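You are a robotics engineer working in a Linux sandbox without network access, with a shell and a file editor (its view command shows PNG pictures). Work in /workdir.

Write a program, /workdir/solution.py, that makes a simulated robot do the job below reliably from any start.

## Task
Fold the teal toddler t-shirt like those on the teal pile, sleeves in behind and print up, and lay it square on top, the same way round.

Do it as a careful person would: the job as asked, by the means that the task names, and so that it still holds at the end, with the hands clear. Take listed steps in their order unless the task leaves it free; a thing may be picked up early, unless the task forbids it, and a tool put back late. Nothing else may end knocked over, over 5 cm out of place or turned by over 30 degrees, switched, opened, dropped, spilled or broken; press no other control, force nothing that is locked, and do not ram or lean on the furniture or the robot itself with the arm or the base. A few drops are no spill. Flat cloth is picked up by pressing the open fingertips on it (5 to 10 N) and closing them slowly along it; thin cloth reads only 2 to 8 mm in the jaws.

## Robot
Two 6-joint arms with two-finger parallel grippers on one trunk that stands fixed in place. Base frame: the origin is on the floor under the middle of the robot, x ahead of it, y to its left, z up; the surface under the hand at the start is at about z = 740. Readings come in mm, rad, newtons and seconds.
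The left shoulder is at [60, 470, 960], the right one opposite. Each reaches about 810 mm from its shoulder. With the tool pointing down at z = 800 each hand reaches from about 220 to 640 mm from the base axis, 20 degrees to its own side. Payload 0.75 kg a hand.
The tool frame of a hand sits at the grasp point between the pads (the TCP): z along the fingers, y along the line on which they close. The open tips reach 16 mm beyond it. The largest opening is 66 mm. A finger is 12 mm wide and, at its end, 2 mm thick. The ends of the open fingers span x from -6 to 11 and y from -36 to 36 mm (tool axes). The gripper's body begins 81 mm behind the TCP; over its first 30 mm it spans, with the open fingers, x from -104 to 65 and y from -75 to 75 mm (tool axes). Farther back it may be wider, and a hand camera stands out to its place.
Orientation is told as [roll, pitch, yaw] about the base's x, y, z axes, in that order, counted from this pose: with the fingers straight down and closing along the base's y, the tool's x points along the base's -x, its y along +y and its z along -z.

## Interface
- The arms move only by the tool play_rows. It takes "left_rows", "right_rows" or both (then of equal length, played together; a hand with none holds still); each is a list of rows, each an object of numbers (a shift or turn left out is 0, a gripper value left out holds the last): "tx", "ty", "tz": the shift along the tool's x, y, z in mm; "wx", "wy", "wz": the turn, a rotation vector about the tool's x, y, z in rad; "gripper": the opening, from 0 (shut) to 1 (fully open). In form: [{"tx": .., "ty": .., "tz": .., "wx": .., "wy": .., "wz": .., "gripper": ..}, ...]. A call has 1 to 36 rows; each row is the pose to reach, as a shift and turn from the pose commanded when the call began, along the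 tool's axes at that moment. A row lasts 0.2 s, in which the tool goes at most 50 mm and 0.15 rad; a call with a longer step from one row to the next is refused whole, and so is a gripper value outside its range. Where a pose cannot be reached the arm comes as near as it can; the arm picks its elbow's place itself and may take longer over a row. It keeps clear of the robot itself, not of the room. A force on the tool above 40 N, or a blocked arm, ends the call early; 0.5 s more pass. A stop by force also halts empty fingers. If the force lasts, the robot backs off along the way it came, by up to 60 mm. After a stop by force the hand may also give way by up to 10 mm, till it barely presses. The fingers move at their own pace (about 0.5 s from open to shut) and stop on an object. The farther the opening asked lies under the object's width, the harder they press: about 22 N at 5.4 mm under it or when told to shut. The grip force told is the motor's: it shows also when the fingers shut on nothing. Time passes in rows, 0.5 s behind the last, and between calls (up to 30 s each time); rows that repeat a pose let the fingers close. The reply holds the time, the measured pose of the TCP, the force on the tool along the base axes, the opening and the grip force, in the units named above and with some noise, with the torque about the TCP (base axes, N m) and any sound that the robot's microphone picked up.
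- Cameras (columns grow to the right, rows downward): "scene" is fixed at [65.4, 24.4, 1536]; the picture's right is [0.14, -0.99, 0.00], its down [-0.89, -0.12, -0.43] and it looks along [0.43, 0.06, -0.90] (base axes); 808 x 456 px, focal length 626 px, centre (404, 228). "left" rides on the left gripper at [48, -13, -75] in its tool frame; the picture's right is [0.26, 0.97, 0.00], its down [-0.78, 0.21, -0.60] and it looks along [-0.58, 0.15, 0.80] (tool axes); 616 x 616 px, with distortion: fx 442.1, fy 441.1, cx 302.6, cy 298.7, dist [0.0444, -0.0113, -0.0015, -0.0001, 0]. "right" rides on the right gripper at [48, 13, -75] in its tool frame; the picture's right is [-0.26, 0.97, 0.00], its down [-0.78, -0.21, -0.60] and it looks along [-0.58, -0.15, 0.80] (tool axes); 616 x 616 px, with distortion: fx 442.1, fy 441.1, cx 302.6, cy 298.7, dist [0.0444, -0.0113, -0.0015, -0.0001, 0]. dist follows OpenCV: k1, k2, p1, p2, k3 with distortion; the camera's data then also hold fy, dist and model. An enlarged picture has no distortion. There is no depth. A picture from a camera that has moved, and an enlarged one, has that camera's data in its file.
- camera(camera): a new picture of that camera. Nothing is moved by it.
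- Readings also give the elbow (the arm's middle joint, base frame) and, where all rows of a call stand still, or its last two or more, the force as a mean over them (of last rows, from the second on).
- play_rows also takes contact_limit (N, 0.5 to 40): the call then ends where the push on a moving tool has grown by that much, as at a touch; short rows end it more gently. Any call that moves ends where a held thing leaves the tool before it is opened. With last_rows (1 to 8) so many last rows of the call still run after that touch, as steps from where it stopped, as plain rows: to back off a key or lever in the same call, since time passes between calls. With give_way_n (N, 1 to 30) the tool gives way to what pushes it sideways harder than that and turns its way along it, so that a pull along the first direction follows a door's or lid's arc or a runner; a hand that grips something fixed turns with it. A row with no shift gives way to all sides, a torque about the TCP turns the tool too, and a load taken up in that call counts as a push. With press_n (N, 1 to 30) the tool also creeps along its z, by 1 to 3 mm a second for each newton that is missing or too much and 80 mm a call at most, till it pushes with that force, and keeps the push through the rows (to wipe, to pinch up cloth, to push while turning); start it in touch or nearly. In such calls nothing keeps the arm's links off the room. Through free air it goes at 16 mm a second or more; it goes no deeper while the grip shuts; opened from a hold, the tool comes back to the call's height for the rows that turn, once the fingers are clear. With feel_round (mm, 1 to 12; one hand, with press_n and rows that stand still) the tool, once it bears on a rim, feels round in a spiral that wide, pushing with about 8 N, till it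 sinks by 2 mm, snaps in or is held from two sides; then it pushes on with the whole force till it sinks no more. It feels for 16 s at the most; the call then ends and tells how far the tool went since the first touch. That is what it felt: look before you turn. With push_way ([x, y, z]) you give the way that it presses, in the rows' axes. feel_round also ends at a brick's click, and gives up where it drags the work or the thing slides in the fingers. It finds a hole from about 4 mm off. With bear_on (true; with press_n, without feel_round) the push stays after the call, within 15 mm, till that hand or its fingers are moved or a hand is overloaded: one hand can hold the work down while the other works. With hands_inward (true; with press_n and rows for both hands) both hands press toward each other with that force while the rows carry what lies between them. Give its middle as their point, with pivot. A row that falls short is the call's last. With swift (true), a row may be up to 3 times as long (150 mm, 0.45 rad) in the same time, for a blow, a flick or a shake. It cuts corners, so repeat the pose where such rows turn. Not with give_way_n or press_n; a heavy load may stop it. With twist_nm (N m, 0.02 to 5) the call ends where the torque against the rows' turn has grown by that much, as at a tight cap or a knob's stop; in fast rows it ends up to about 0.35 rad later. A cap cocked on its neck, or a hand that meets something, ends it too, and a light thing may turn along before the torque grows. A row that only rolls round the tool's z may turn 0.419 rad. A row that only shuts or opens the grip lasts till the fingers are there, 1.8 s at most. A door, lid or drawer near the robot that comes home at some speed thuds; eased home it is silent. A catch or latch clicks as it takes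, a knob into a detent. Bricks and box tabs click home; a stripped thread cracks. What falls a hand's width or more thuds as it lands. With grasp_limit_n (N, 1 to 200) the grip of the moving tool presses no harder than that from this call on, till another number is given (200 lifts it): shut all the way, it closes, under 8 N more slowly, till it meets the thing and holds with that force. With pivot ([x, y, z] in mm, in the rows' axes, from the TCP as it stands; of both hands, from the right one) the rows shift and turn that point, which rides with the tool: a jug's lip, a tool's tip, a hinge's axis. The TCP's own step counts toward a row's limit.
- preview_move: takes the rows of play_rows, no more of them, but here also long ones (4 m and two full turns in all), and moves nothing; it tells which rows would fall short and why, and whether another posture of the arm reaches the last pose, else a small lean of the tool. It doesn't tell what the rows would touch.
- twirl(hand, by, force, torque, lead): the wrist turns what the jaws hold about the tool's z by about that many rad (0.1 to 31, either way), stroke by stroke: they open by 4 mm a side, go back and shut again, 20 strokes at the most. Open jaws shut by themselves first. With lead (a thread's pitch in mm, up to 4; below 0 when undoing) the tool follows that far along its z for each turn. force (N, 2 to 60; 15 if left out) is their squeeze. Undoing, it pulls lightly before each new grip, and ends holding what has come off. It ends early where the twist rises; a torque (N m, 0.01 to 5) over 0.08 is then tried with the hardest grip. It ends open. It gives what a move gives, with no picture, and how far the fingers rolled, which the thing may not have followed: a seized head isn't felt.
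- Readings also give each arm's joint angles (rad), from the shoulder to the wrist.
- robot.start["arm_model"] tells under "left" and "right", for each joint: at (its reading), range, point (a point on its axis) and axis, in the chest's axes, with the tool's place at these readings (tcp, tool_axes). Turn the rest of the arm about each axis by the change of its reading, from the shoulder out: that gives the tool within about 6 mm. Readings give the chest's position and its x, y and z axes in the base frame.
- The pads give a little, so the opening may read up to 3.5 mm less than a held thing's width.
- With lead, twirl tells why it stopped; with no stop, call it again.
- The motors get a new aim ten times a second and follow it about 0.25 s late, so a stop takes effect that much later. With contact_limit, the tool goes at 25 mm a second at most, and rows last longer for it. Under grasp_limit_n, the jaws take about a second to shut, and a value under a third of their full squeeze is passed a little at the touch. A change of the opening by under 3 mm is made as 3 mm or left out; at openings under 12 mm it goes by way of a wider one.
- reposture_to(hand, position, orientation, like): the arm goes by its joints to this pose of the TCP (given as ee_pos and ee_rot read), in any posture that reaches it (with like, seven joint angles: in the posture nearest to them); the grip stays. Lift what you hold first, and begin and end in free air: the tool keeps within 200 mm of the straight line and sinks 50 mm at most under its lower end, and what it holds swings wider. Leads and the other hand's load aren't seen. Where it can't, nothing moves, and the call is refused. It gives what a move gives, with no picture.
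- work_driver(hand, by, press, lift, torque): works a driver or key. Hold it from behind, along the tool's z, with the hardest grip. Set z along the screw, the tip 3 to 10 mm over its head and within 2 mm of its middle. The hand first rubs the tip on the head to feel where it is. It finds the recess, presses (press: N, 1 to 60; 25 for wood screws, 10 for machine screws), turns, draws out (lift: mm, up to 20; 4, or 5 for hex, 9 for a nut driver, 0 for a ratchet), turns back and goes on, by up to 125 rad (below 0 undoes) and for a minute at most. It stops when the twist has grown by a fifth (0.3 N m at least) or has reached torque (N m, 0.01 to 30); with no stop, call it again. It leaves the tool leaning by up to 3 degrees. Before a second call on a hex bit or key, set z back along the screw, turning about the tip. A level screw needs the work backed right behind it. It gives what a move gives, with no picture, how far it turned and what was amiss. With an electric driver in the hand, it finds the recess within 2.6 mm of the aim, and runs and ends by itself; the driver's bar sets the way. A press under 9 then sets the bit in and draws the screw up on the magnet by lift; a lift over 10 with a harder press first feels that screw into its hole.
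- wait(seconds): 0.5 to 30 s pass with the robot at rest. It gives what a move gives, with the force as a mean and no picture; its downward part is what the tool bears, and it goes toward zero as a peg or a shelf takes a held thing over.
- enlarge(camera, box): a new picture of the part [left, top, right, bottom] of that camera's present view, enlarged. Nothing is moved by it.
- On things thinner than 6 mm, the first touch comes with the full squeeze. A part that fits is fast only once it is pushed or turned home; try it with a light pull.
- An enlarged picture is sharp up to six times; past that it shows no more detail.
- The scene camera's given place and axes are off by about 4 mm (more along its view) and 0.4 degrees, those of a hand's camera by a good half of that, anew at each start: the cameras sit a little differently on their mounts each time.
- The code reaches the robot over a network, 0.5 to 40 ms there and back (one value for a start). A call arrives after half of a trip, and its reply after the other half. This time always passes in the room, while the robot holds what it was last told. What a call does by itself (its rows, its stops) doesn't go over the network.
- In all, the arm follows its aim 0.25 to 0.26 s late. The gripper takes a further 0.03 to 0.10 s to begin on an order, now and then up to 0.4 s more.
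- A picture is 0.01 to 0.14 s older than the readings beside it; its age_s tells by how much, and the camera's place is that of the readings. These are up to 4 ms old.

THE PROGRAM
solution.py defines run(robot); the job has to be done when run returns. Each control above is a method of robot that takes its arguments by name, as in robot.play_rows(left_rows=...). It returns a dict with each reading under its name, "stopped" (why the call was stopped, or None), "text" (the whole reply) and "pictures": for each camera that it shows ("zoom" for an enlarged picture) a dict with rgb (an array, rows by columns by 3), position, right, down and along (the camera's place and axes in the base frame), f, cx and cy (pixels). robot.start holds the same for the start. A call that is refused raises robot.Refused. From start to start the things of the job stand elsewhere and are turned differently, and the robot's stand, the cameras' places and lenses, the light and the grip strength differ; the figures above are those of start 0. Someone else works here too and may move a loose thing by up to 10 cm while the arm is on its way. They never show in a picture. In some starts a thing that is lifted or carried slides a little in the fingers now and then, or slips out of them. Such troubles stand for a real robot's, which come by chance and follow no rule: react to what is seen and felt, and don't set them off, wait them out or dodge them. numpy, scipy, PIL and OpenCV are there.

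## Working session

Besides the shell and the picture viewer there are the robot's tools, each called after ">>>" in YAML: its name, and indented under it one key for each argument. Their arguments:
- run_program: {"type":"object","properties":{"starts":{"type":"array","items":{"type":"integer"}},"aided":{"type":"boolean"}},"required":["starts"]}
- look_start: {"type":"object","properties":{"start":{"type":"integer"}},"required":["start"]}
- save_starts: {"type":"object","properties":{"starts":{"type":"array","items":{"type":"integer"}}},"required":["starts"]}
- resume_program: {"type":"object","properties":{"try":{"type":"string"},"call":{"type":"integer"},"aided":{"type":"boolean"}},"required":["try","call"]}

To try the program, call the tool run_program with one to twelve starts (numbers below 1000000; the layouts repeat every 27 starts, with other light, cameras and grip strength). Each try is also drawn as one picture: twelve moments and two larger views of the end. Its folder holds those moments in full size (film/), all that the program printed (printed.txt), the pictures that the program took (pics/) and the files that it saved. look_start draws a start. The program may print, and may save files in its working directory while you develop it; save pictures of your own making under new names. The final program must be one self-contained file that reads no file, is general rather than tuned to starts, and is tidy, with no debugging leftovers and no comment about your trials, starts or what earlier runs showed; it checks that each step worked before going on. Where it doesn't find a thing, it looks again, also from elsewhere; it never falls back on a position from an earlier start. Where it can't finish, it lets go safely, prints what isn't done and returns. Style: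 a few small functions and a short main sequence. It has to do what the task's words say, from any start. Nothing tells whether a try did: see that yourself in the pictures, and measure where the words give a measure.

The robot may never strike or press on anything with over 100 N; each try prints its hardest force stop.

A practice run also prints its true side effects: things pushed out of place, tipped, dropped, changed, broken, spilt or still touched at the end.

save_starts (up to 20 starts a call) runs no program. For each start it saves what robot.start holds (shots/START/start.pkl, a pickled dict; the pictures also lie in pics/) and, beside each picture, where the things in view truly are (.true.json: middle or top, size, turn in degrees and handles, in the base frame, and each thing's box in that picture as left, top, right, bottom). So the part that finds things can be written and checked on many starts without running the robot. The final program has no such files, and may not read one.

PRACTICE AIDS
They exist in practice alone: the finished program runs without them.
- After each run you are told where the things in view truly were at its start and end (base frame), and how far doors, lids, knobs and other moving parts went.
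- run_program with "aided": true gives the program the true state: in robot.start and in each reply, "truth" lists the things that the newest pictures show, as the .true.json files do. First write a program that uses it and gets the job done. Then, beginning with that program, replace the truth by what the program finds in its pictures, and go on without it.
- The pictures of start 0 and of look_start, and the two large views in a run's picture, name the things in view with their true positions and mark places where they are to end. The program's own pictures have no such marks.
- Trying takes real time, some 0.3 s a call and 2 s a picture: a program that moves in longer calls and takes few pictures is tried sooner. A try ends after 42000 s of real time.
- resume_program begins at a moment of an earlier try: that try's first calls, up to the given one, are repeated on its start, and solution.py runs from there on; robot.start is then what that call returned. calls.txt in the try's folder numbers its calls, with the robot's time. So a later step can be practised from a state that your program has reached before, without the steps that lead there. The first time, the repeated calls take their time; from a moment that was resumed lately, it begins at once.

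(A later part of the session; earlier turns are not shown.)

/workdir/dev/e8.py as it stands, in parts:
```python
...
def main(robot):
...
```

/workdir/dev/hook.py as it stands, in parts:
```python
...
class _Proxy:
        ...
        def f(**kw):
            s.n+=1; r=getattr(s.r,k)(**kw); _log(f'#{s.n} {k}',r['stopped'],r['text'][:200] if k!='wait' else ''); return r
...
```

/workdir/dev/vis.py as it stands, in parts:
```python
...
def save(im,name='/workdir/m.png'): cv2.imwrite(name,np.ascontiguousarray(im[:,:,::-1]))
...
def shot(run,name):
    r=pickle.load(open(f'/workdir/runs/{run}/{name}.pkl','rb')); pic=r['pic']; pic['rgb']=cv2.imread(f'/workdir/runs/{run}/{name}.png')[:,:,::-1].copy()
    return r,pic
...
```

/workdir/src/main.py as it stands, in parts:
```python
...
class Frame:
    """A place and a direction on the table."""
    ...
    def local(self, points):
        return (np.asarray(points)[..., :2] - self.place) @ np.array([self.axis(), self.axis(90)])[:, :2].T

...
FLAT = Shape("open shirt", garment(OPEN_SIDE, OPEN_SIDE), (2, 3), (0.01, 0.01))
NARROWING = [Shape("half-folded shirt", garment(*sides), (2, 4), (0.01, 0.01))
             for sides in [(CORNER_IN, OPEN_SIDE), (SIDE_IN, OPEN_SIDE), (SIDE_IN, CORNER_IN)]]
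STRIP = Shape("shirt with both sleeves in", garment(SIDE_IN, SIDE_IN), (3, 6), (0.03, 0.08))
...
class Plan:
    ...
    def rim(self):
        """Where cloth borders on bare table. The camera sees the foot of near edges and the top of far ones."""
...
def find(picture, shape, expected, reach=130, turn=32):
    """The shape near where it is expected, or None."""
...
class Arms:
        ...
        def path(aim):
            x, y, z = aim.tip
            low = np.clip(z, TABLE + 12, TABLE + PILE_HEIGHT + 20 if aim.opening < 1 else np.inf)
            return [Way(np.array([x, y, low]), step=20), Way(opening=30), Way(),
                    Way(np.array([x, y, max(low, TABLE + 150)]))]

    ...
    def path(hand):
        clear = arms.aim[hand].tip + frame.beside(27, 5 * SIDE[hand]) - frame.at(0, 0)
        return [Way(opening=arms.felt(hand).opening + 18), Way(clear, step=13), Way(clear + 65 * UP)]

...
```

View /workdir/m.png

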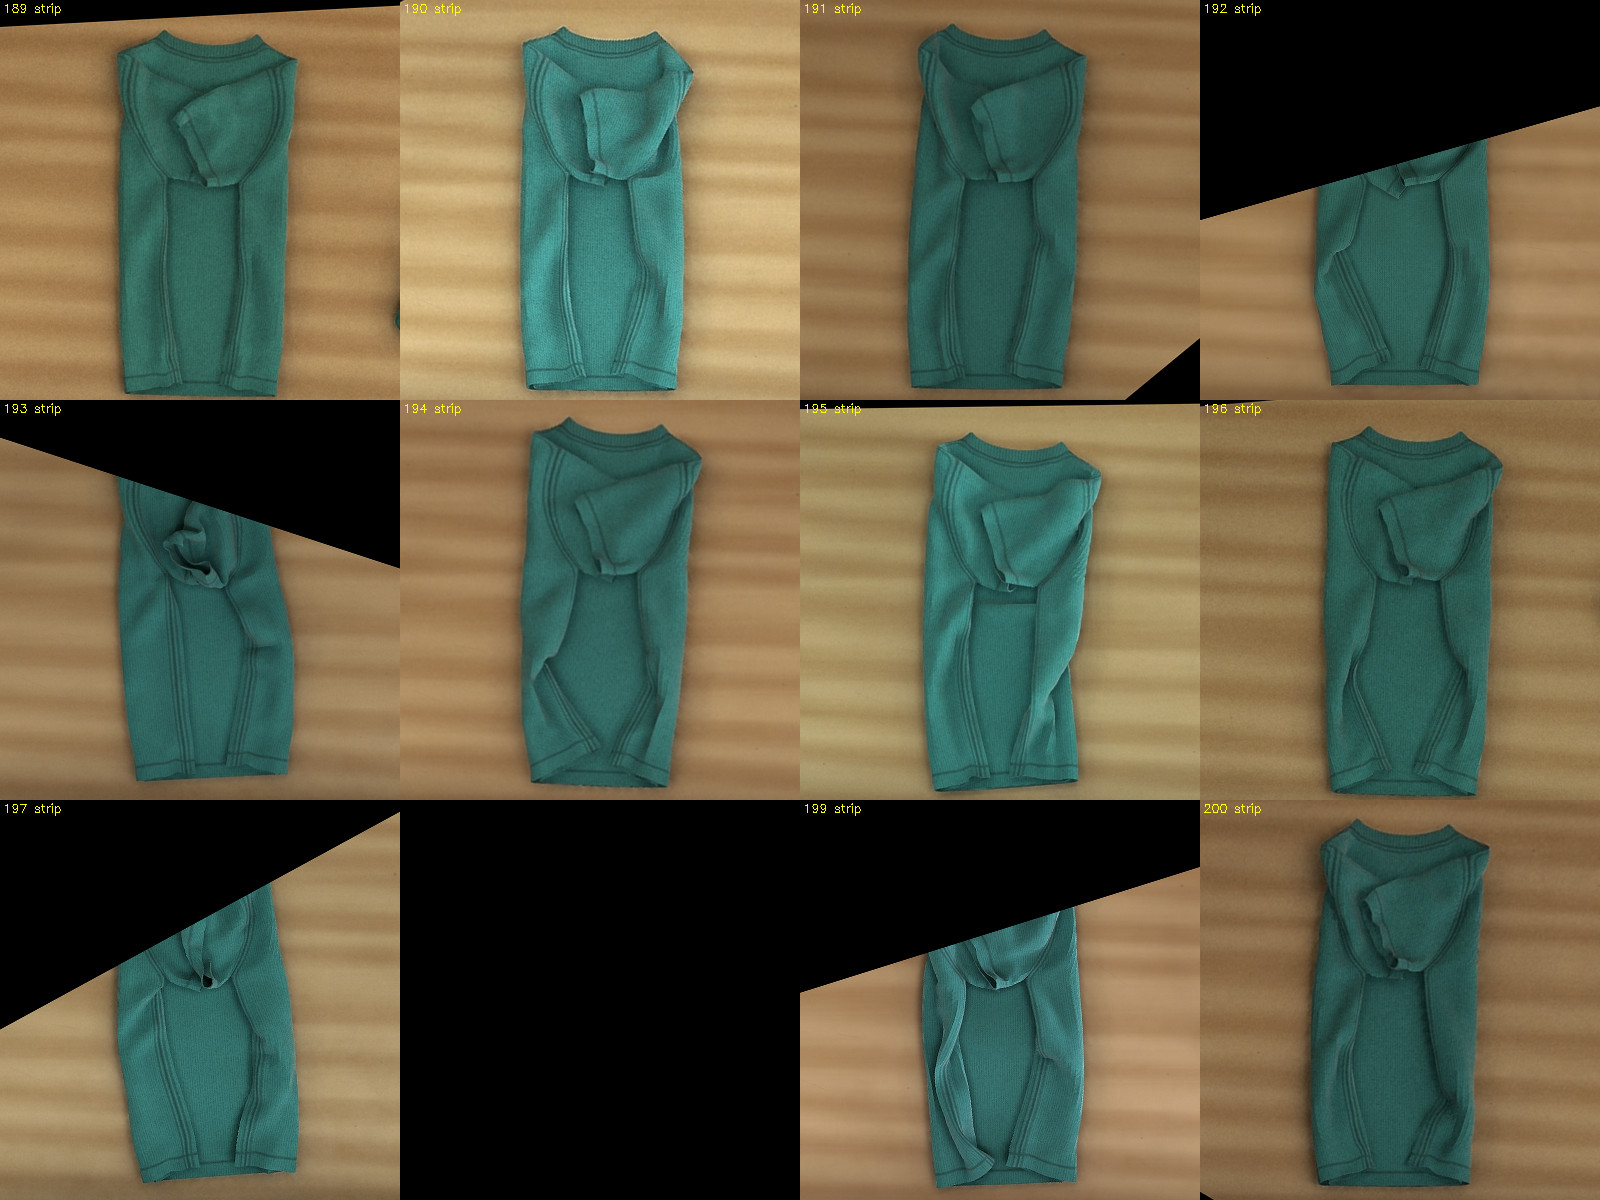

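```bash
cd /workdir; grep -n "SLEEVE_LANDING\|CORNER_LANDING\|_RISE" dev/main_032.py | head; head -qn1 runs/032*/log.txt | cut -c1-250; python3 dev/g.py 032 all 'strip' 4 400 215 || ls runs/032_start162
```

```text
579:SLEEVE_LANDING, SLEEVE_RISE = (-14, 0), 30
580:CORNER_LANDING, CORNER_RISE = (HEM + 35, 42), 28
581:TUCK, TUCK_SHORT, FOLD_SHORT, TUCK_SLACK, FOLD_RISE, SPREAD = True, 182, 78, 4, 0.7, 5
620:    return fold_in(arms, shirt, hand, before, after, (HEM + 25, 150), 0, CORNER_LANDING, CORNER_RISE)
624:    return fold_in(arms, shirt, hand, before, after, (-32, 212), 32, SLEEVE_LANDING, SLEEVE_RISE)
632:    rise = FOLD_RISE * (end - start)[0] / 2
variant {'TUCK': True, 'TUCK_SHORT': 172, 'FOLD_SHORT': 84, 'CORNER_LANDING': (-252, 42), 'SPREAD': 5, 'SNAP': ('lay_on_pile',)}
variant {'TUCK': True, 'TUCK_SHORT': 172, 'FOLD_SHORT': 84, 'CORNER_LANDING': (-252, 26), 'SPREAD': 5, 'SNAP': ('lay_on_pile',)}
variant {'TUCK': True, 'TUCK_SHORT': 196, 'FOLD_SHORT': 72, 'CORNER_LANDING': (-252, 42), 'SPREAD': 5, 'SNAP': ('lay_on_pile',)}
variant {'TUCK': False, 'TUCK_SHORT': 196, 'FOLD_SHORT': 72, 'CORNER_LANDING': (-252, 26), 'SPREAD': 5, 'SNAP': ('lay_on_pile',)}
variant {'TUCK': True, 'TUCK_SHORT': 172, 'FOLD_SHORT': 84, 'CORNER_LANDING': (-242, 42), 'SPREAD': 0, 'SNAP': ('lay_on_pile',)}
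variant {'TUCK': True, 'TUCK_SHORT': 172, 'FOLD_SHORT': 84, 'CORNER_LANDING': (-242, 26), 'SPREAD': 0, 'SNAP': ('lay_on_pile',)}
variant {'TUCK': True, 'TUCK_SHORT': 196, 'FOLD_SHORT': 72, 'CORNER_LANDING': (-242, 42), 'SPREAD': 0, 'SNAP': ('lay_on_pile',)}
variant {'TUCK': False, 'TUCK_SHORT': 196, 'FOLD_SHORT': 72, 'CORNER_LANDING': (-242, 26), 'SPREAD': 0, 'SNAP': ('lay_on_pile',)}
variant {'TUCK': True, 'TUCK_SHORT': 172, 'FOLD_SHORT': 84, 'CORNER_LANDING': (-252, 42), 'SPREAD': 8, 'SNAP': ('lay_on_pile',)}
variant {'TUCK': True, 'TUCK_SHORT': 172, 'FOLD_SHORT': 84, 'CORNER_LANDING': (-252, 26), 'SPREAD': 8, 'SNAP': ('lay_on_pile',)}
variant {'TUCK': True, 'TUCK_SHORT': 196, 'FOLD_SHORT': 72, 'CORNER_LANDING': (-252, 42), 'SPREAD': 8, 'SNAP': ('lay_on_pile',)}
variant {'TUCK': False, 'TUCK_SHORT': 196, 'FOLD_SHORT': 72, 'CORNER_LANDING': (-252, 26), 'SPREAD': 8, 'SNAP': ('lay_on_pile',)}
```

View /workdir/m.png

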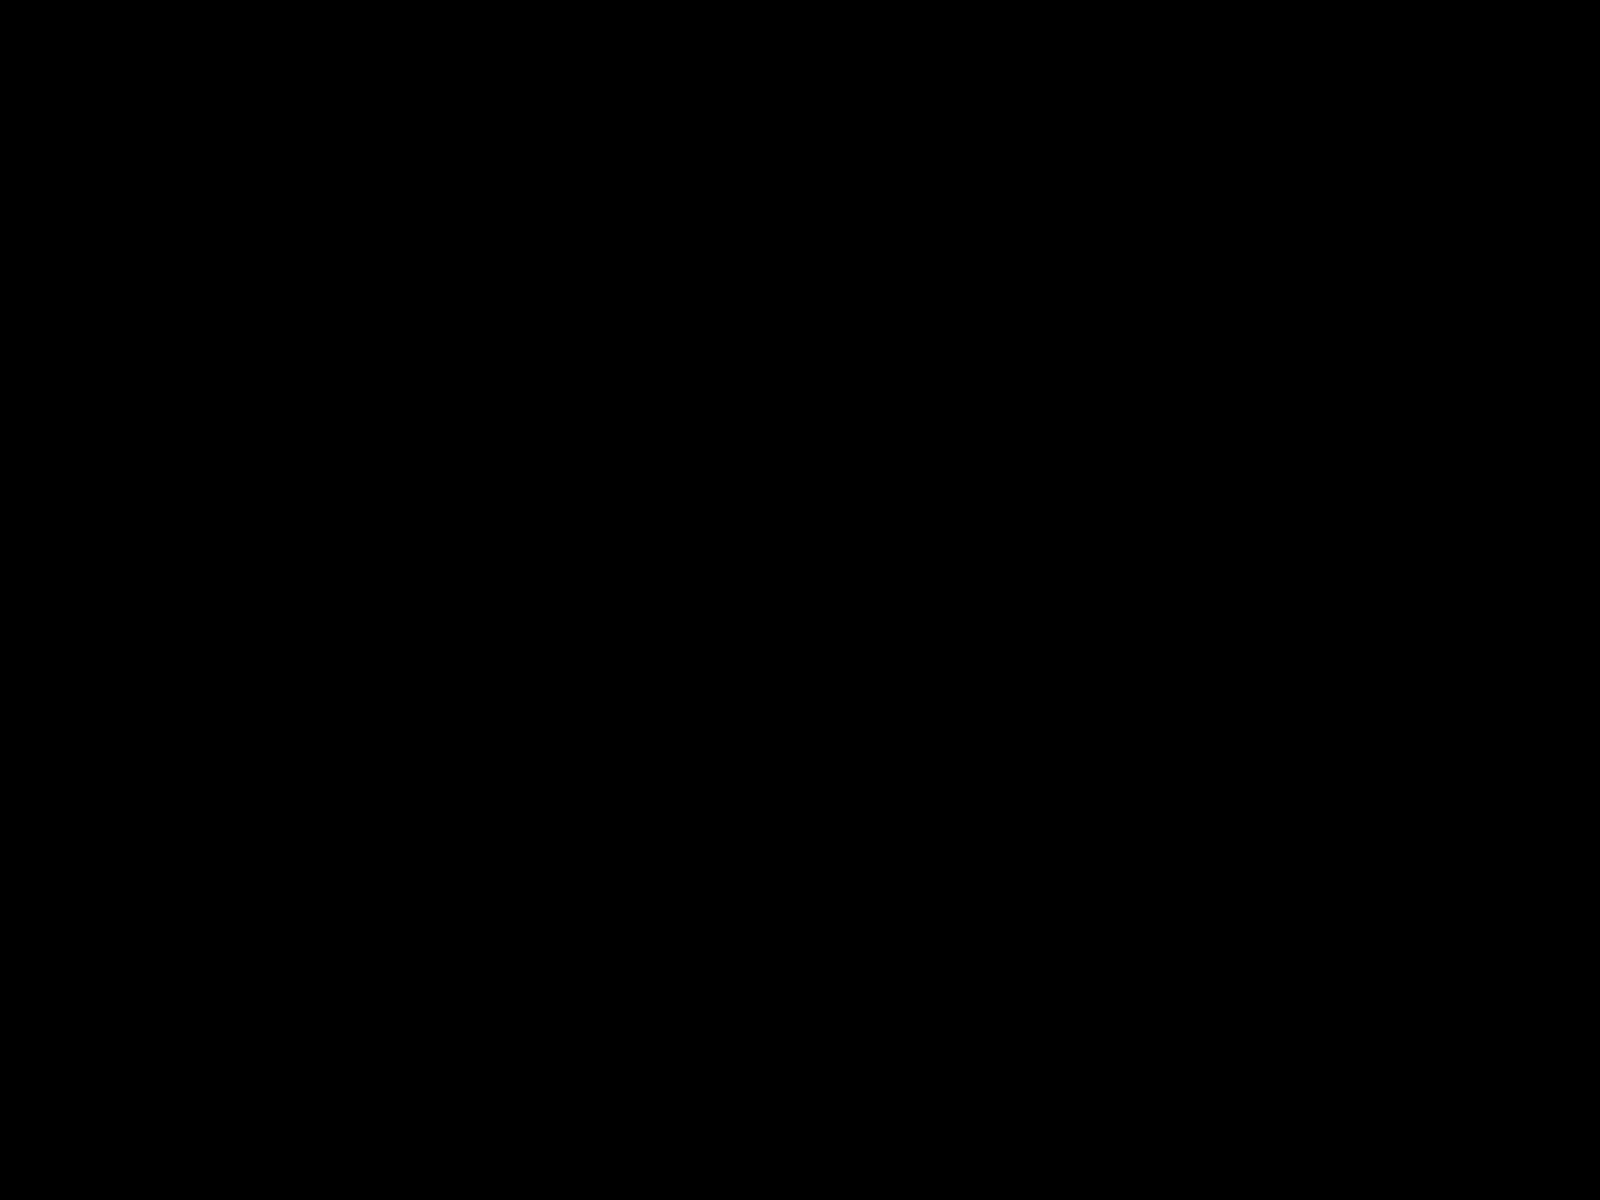

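```bash
cd /workdir; ls runs/032_start162/*.pkl | xargs -n1 basename | tr '\n' ' '; python3 dev/g.py 032 all '*_s_fold_sleeve.fold_in.see' 4 400 215
```

```text
002_s_centre.see.pkl 004_r_centre.make_room.spot_pile.look_down.pkl 006_r_centre.make_room.spot_pile.look_down.pkl 010_s_centre.see.pkl 011_s_fold_corner.fold_in.see.pkl 013_s_fold_corner.fold_in.pinch.check_unmoved.pkl 014_l_fold_corner.fold_in.pinch.pkl 021_s_fold_corner.fold_in.see.pkl 023_s_fold_sleeve.fold_in.see.pkl 025_s_fold_sleeve.fold_in.pinch.check_unmoved.pkl 026_l_fold_sleeve.fold_in.pinch.pkl 032_s_fold_sleeve.fold_in.see.pkl 034_s_fold_corner.fold_in.see.pkl 036_s_fold_corner.fold_in.pinch.check_unmoved.pkl 037_r_fold_corner.fold_in.pinch.pkl 044_s_fold_corner.fold_in.see.pkl 046_s_fold_sleeve.fold_in.see.pkl 048_s_fold_sleeve.fold_in.pinch.check_unmoved.pkl 049_r_fold_sleeve.fold_in.pinch.pkl 054_s_fold_sleeve.fold_in.see.pkl 056_s_fold_sleeve.fold_in.pinch.check_unmoved.pkl 057_r_fold_sleeve.fold_in.pinch.pkl 063_s_fold_sleeve.fold_in.see.pkl 065_s_centre.see.pkl 069_s_centre.see.pkl 070_s_turn_up_hem.fold_up.see.pkl 072_s_turn_up_hem.fold_up.take_end.pinch.check_unmoved.pkl 073_l_turn_up_hem.fold_up.take_end.pinch.pkl 074_r_turn_up_hem.fold_up.take_end.pinch.pkl 081_s_turn_up_hem.fold_up.see.pkl 083_s_centre.see.pkl 087_s_centre.see.pkl 088_s_fold_in_half.fold_up.see.pkl 090_s_fold_in_half.fold_up.take_end.pinch.check_unmoved.pkl 091_l_fold_in_half.fold_up.take_end.pinch.pkl 092_r_fold_in_half.fold_up.take_end.pinch.pkl 099_s_fold_in_half.fold_up.see.pkl 101_s_turn_round.see.pkl 105_s_turn_round.see.pkl 109_s_turn_round.see.pkl 112_r_fetch.spot.spot_pile.look_down.pkl 116_s_fetch.see.pkl 117_s_lay_on_pile.see.pkl 118_s_lay_on_pile.see.pkl 120_s_lay_on_pile.take_end.pinch.check_unmoved.pkl 121_l_lay_on_pile.take_end.pinch.pkl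 122_r_lay_on_pile.take_end.pinch.pkl 126_s_snap.lay_on_pile.take_end.pinch.pkl 128_s_snap.lay_on_pile.carry.pkl 130_s_snap.lay_on_pile.carry.pkl 132_s_snap.lay_on_pile.carry.pkl 134_s_snap.lay_on_pile.release.pkl 136_s_lay_on_pile.pkl 139_r_put_back.spot.spot_pile.look_down.pkl 143_r_put_back.spot.spot_pile.look_down.pkl fold_corner.pkl fold_in_half.pkl fold_sleeve.pkl lay_on_pile.pkl turn_round.pkl turn_up_hem.pkl 
```

View /workdir/m.png

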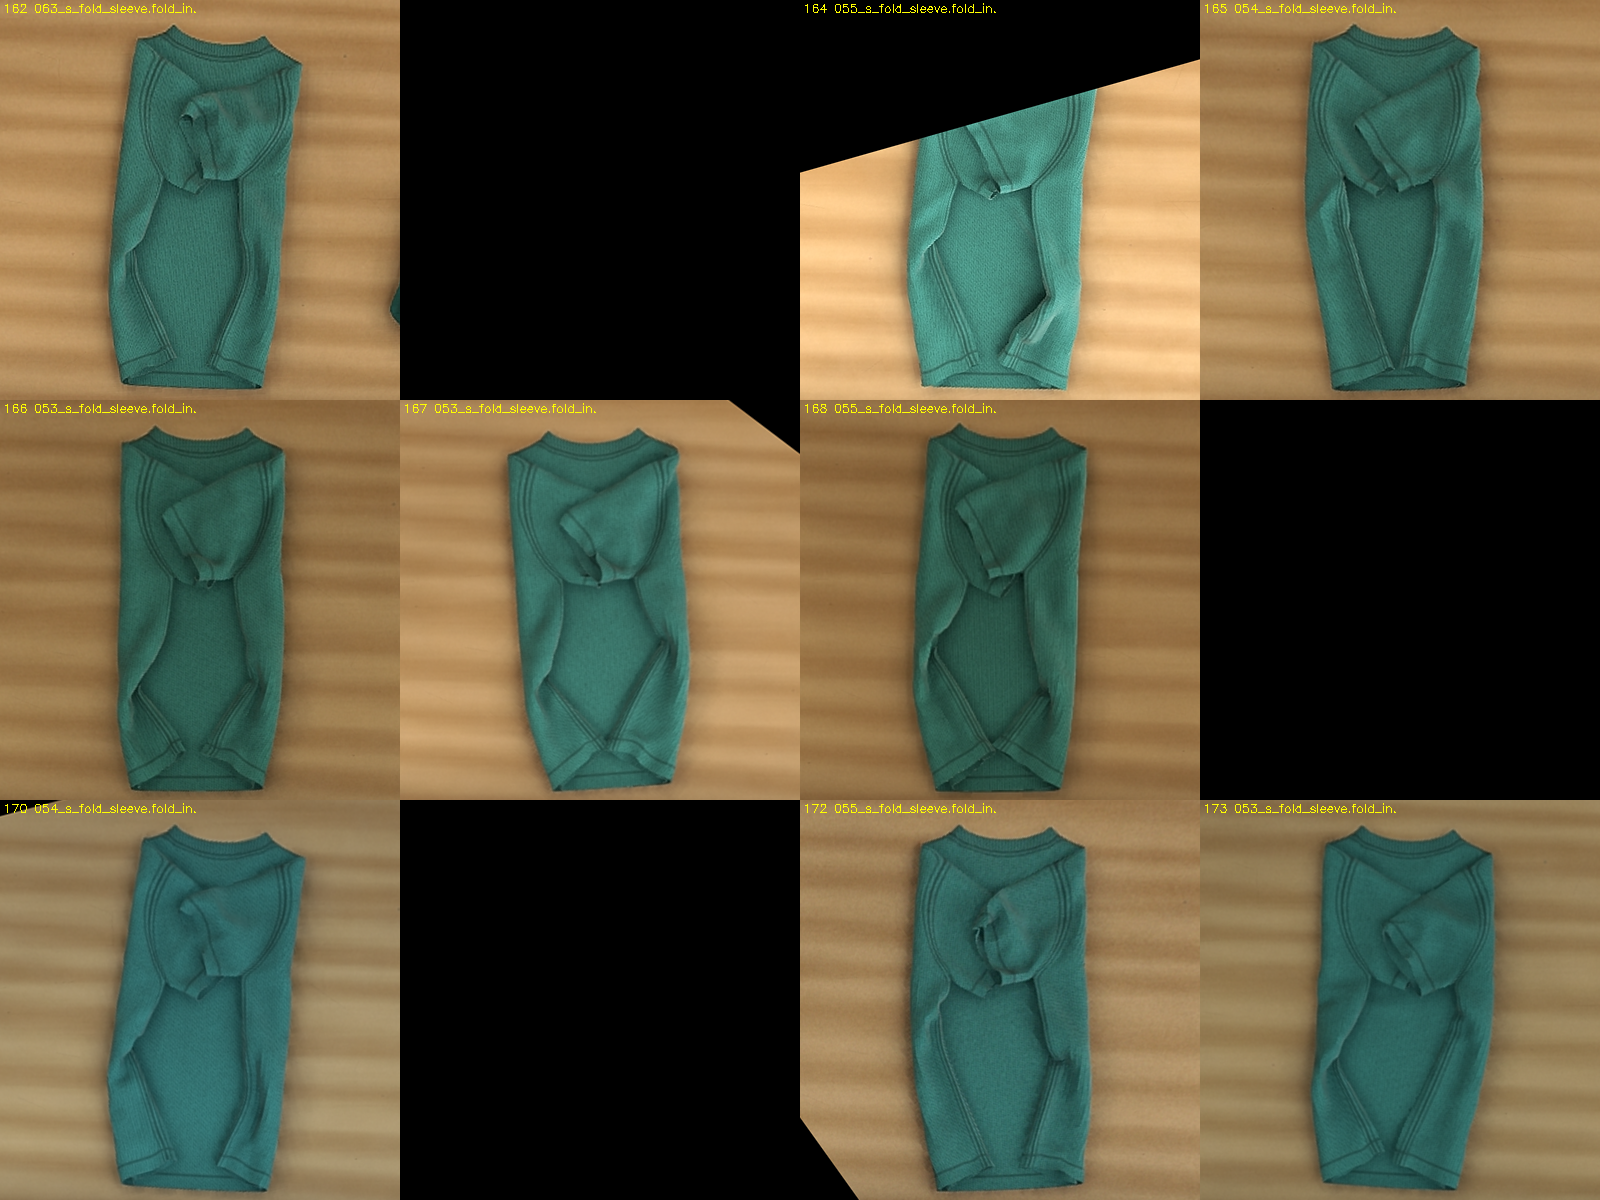

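```bash
cd /workdir; cat dev/vis.py | head -40; cat dev/o1.py
```

```text
import numpy as np, cv2, json
def load(path):
    pic=json.load(open(path[:-4]+'.json'))
    for k in('position','right','down','along'): pic[k]=np.array(pic[k],float)
    pic['rgb']=cv2.imread(path)[:,:,::-1].copy()
    return pic
def project(pic,P):
    d=np.asarray(P,float)-pic['position']
    z=np.maximum(d@pic['along'],1e-3); x=d@pic['right']/z; y=d@pic['down']/z
    if 'dist' in pic:
        k1,k2,p1,p2,k3=pic['dist']; r=np.minimum(x*x+y*y,2.5); s=1+k1*r+k2*r*r+k3*r**3
        x,y=x*s+2*p1*x*y+p2*(r+2*x*x),y*s+p1*(r+2*y*y)+2*p2*x*y
    return np.stack([pic['cx']+pic['f']*x,pic['cy']+pic.get('fy',pic['f'])*y],-1)
def top(pic,z=742,x=(720,140),y=(450,-680),res=1):
    X,Y=np.meshgrid(np.arange(x[0],x[1],-res),np.arange(y[0],y[1],-res),indexing='ij')
    uv=project(pic,np.stack([X,Y,np.full(X.shape,z)],-1)).astype(np.float32)-0.5
    return cv2.remap(pic['rgb'],uv[...,0],uv[...,1],cv2.INTER_CUBIC)
def local(pic,o,yaw,z=742,u=(450,-50),v=(260,-260),res=1,grid=True):
    U,V=np.meshgrid(np.arange(u[0],u[1],-res),np.arange(v[0],v[1],-res),indexing='ij')
    c,s=np.cos(yaw),np.sin(yaw)
    uv=project(pic,np.stack([o[0]+c*U-s*V,o[1]+s*U+c*V,np.full(U.shape,z)],-1)).astype(np.float32)-0.5
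    im=cv2.remap(pic['rgb'],uv[...,0],uv[...,1],cv2.INTER_CUBIC)
    if grid:
        for a in range(-500,500,50):
            r=int((u[0]-a)/res); q=int((v[0]-a)/res)
            cv2.line(im,(0,r),(8,r),(255,255,0),1); cv2.putText(im,str(a),(10,r+4),0,0.35,(255,255,0))
            cv2.line(im,(q,0),(q,8),(255,255,0),1); cv2.putText(im,str(a),(q-10,20),0,0.35,(255,255,0))
        for a in(-90,0,90):
            q=int((v[0]-a)/res); im[::4,q]=(255,0,255)
    return im
def save(im,name='/workdir/m.png'): cv2.imwrite(name,np.ascontiguousarray(im[:,:,::-1]))
import pickle
from scipy.optimize import least_squares
from scipy.spatial.transform import Rotation as Rot
def shot(run,name):
    r=pickle.load(open(f'/workdir/runs/{run}/{name}.pkl','rb')); pic=r['pic']; pic['rgb']=cv2.imread(f'/workdir/runs/{run}/{name}.png')[:,:,::-1].copy()
    return r,pic
def axes(pic):
    A=np.stack([pic['right'],pic['down'],pic['along']],1); u,_,v=np.linalg.svd(A); return u@v
def rays(pic,uv):
import sys,glob,os; sys.path.insert(0,'/workdir/dev')
from vis import shot,save
exec(open('/workdir/src/main.py').read())
Plan.match=lambda s,*a:(1,1)
run=sys.argv[1]; ims=[]
for pat,k,shape in [('*s_fold_corner.fold_in.see',1,NARROWING[0]),('*s_fold_sleeve.fold_in.see',1,NARROWING[1]),('*s_fold_corner.fold_in.see',3,NARROWING[2]),('*s_fold_sleeve.fold_in.see',-1,STRIP)]:
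    im=np.zeros((900,1040,3),np.uint8); px=lambda p:(int(520-2*p[1]),int(260-2*p[0]))
    for a in range(-300,300,50): cv2.line(im,px((a,-260)),px((a,260)),(40,40,40)); cv2.line(im,px((130,a)),px((-320,a)),(40,40,40)); cv2.putText(im,str(a),px((a,255)),0,.6,(200,200,200))
    for d in sorted(glob.glob(f'runs/{run}_start*')):
        m=sorted(glob.glob(f'{d}/{pat}.pkl'))
        if len(m)<=k or not m or (k!=1 and len(glob.glob(f'{d}/*s_fold_sleeve*see.pkl'))<4): continue
        r,p=shot(os.path.basename(d),os.path.basename(m[k])[:-4]); p={a:np.asarray(b) for a,b in p.items()}
        f=find(p,shape,Frame((540,0),0))
        c=tuple(int(x) for x in np.random.randint(80,255,3))
        for q in f.frame.local(f.rim.points): cv2.circle(im,px(q),1,c,-1)
    cv2.polylines(im,[np.array([px(q) for q in shape.outline])],True,(255,255,255),1); ims.append(im)
save(np.vstack([np.hstack(ims[:2]),np.hstack(ims[2:])]))
```

```bash
cd /workdir; cat > dev/o4.py <<'E'
"""o4.py RUN: rims of all starts over the nominal outlines, stage by stage"""
import sys,glob,os; sys.path.insert(0,'/workdir/dev')
from vis import shot,save
exec(open('/workdir/src/main.py').read())
run=sys.argv[1]; shapes=[*NARROWING,STRIP]; ims=[]; px=lambda p:(int(400-1.55*p[1]),int(200-1.55*p[0]))
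for s in shapes:
    im=np.zeros((680,800,3),np.uint8)
    for a in range(-300,300,50): cv2.line(im,px((a,-260)),px((a,260)),(40,40,40)); cv2.line(im,px((130,a)),px((-320,a)),(40,40,40)); cv2.putText(im,str(a),px((a,255)),0,.5,(200,200,200))
    ims.append(im)
for d in sorted(glob.glob(f'runs/{run}_start*')):
    done=set(); c=tuple(int(x) for x in np.random.randint(80,255,3))
    for m in sorted(glob.glob(f'{d}/*_s_see.pkl'))[1:12]:
        r,p=shot(os.path.basename(d),os.path.basename(m)[:-4]); p={a:np.asarray(b) for a,b in p.items()}
        fs=[find(p,s,Frame((540,0),0)) for s in [FLAT]+shapes]; k=int(np.argmax([f.agreement if f else 0 for f in fs]))
        if k and k not in done:
            done.add(k); f=fs[k]
            for q in f.frame.local(f.rim.points): cv2.circle(ims[k-1],px(q),1,c,-1)
        if k==4: break
for im,s in zip(ims,shapes): cv2.polylines(im,[np.array([px(q) for q in s.outline])],True,(255,255,255),1)
save(np.vstack([np.hstack(ims[:2]),np.hstack(ims[2:])]))
E
time python3 dev/o4.py 033
```

```text
real	2m13.627s
user	2m5.746s
sys	0m7.018s
```

View /workdir/m.png

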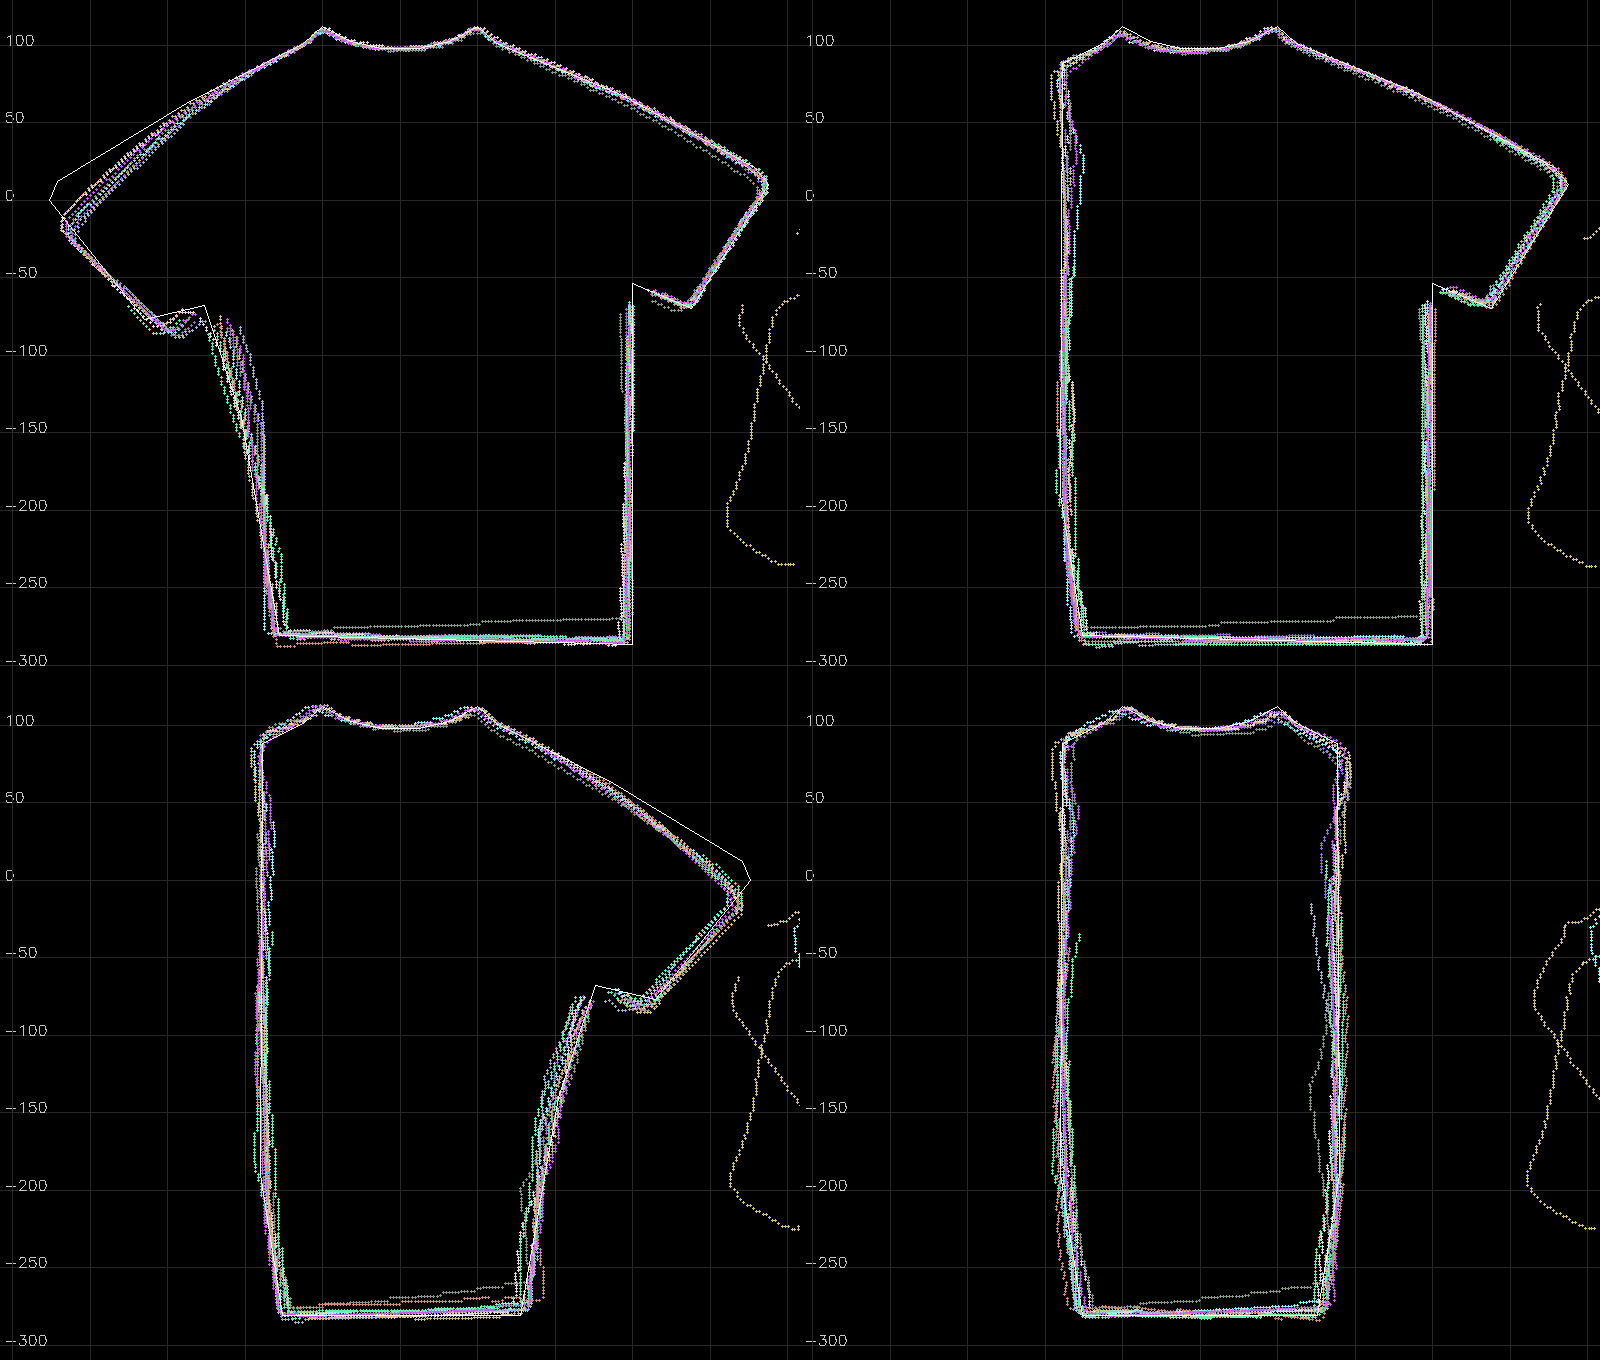

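```bash
cd /workdir; python3 dev/fin.py '033*' carry check_square | cut -c1-150; grep -H "   top" runs/033*/log.txt | sed 's/runs.033_start//; s/.log.txt://' | tr '\n' ';'; python3 dev/g.py 033 all 'lay_on_pile' 4 400 150
```

```text
033_start189
  119_s_snap.lay_on_pile.carry pile [362.0, -132.0, 770.0] 6 | 164x206 yaw  -3 far -13 near -22 L   7 R  11 top 821 neck [107.  -8.]
  126_s_check_square.see.pkl   pile [362.0, -132.0, 770.0] 6 | 189x209 yaw  -4 far -14 near   3 L   7 R   4 top 812 neck [106.  -7.]
033_start190
  118_s_snap.lay_on_pile.carry pile [347.0, -123.0, 770.0] 1 | 169x206 yaw   1 far -16 near -14 L   7 R   8 top 817 neck [106.  -1.]
  125_s_check_square.see.pkl   pile [347.0, -123.0, 770.0] 1 | 193x206 yaw   2 far -19 near  12 L   8 R   1 top 813 neck [104.   8.]
033_start191
  119_s_snap.lay_on_pile.carry pile [375.0, -135.0, 770.0] 12 | 177x172 yaw   3 far -11 near -11 L  -6 R  -6 top 826 neck [100.  -4.]
  126_s_check_square.see.pkl   pile [375.0, -135.0, 770.0] 12 | 200x173 yaw   2 far -11 near  12 L  -5 R  -8 top 816 neck [100.  -3.]
033_start192
  122_s_snap.lay_on_pile.carry pile [345.0, -131.0, 770.0] -3 | 163x185 yaw   5 far  -8 near -29 L  13 R  -4 top 819 neck [108.  10.]
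  128_s_snap.lay_on_pile.carry pile [345.0, -131.0, 770.0] -3 | 164x188 yaw   5 far  -4 near -32 L  10 R   1 top 818 neck [108.   4.]
  135_s_check_square.see.pkl   pile [345.0, -131.0, 770.0] -3 | 181x187 yaw   7 far  -6 near -13 L   7 R  -4 top 820 neck [108.  10.]
033_start193
  122_s_snap.lay_on_pile.carry pile [346.0, -124.0, 770.0] 11 | 165x155 yaw  -4 far  -8 near -27 L -18 R   4 top 819 neck [100.  -5.]
  129_s_check_square.see.pkl   pile [346.0, -124.0, 770.0] 11 | 192x161 yaw  -4 far -10 near   2 L -14 R   2 top 821 neck [98. -1.]
033_start194
  119_s_snap.lay_on_pile.carry pile [358.0, -143.0, 770.0] 23 | 177x174 yaw  -6 far -16 near  -7 L -21 R   7 top 822 neck [ 97. -35.]
  125_s_snap.lay_on_pile.carry pile [358.0, -143.0, 770.0] 23 | 175x188 yaw  -5 far -14 near -11 L  -6 R   4 top 820 neck [103. -24.]
  132_s_check_square.see.pkl   pile [358.0, -143.0, 770.0] 23 | 193x188 yaw  -4 far -16 near  10 L  -4 R   3 top 816 neck [100. -22.]
033_start195
  144_s_snap.lay_on_pile.carry pile [359.0, -137.0, 770.0] 23 | 193x182 yaw   1 far  -9 near   3 L  -3 R  -6 top 822 neck [102. -12.]
  150_s_snap.lay_on_pile.carry pile [359.0, -137.0, 770.0] 23 | 193x182 yaw   2 far  -3 near  -3 L   3 R -14 top 821 neck [106.  -3.]
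  157_s_check_square.see.pkl   pile [359.0, -137.0, 770.0] 23 | 196x189 yaw   3 far  -9 near   6 L  10 R  -8 top 812 neck [105.  -3.]
033_start196
  123_s_snap.lay_on_pile.carry pile [357.0, -138.0, 770.0] 23 | 173x190 yaw   5 far -17 near -10 L   3 R  -3 top 818 neck [103.   3.]
  129_s_snap.lay_on_pile.carry pile [357.0, -138.0, 770.0] 23 | 177x188 yaw   6 far -14 near -10 L   9 R -13 top 820 neck [105.  15.]
  136_s_check_square.see.pkl   pile [357.0, -138.0, 770.0] 23 | 195x187 yaw   4 far -14 near  10 L  14 R -16 top 809 neck [104.  15.]
033_start197
  130_s_snap.lay_on_pile.carry pile [354.0, -125.0, 770.0] 9 | 167x171 yaw   7 far -10 near -24 L  16 R -11 top 816 neck [101.  30.]
  137_s_snap.lay_on_pile.carry pile [354.0, -125.0, 770.0] 9 | 161x185 yaw   9 far  -4 near -36 L   6 R   6 top 818 neck [107.  15.]
  144_s_check_square.see.pkl   pile [354.0, -125.0, 770.0] 9 | 181x191 yaw   8 far -10 near  -9 L   3 R   3 top 811 neck [105.  19.]
033_start198

033_start199
  133_s_snap.lay_on_pile.carry pile [362.0, -128.0, 770.0] 21 | 162x189 yaw  -2 far  -7 near -31 L  -9 R  10 top 830 neck [107.  -3.]
  139_s_snap.lay_on_pile.carry pile [362.0, -128.0, 770.0] 21 | 158x196 yaw  -0 far -10 near -31 L   6 R  -1 top 831 neck [108.  11.]
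  146_s_check_square.see.pkl   pile [362.0, -128.0, 770.0] 21 | 179x196 yaw  -1 far -12 near  -9 L   4 R  -0 top 814 neck [106.   4.]
033_start200
  121_s_snap.lay_on_pile.carry pile [368.0, -142.0, 770.0] 26 | 178x190 yaw  -3 far -22 near   1 L   4 R   2 top 820 neck [94.  4.]
  127_s_snap.lay_on_pile.carry pile [368.0, -142.0, 770.0] 26 | 173x187 yaw  -3 far -14 near -13 L   7 R  -4 top 820 neck [106.  10.]
  134_s_check_square.see.pkl   pile [368.0, -142.0, 770.0] 26 | 198x185 yaw  -3 far -14 near  12 L   4 R  -7 top 811 neck [106.  10.]
189   top [21.  2.];190   top [24.  5.];191   top [20. -8.];192   top [16.  5.];192   top [20. -0.];193   top [14.  0.];194   top [ 14. -11.];194   top [20. -1.];195   top [15. -6.];195   top [22.  2.];196   top [ 17. -10.];196   top [20.  1.];197   top [ 9. 17.];197   top [21. -1.];199   top [ 20. -11.];199   top [19.  2.];200   top [ 9. -6.];200   top [20. -3.];
```

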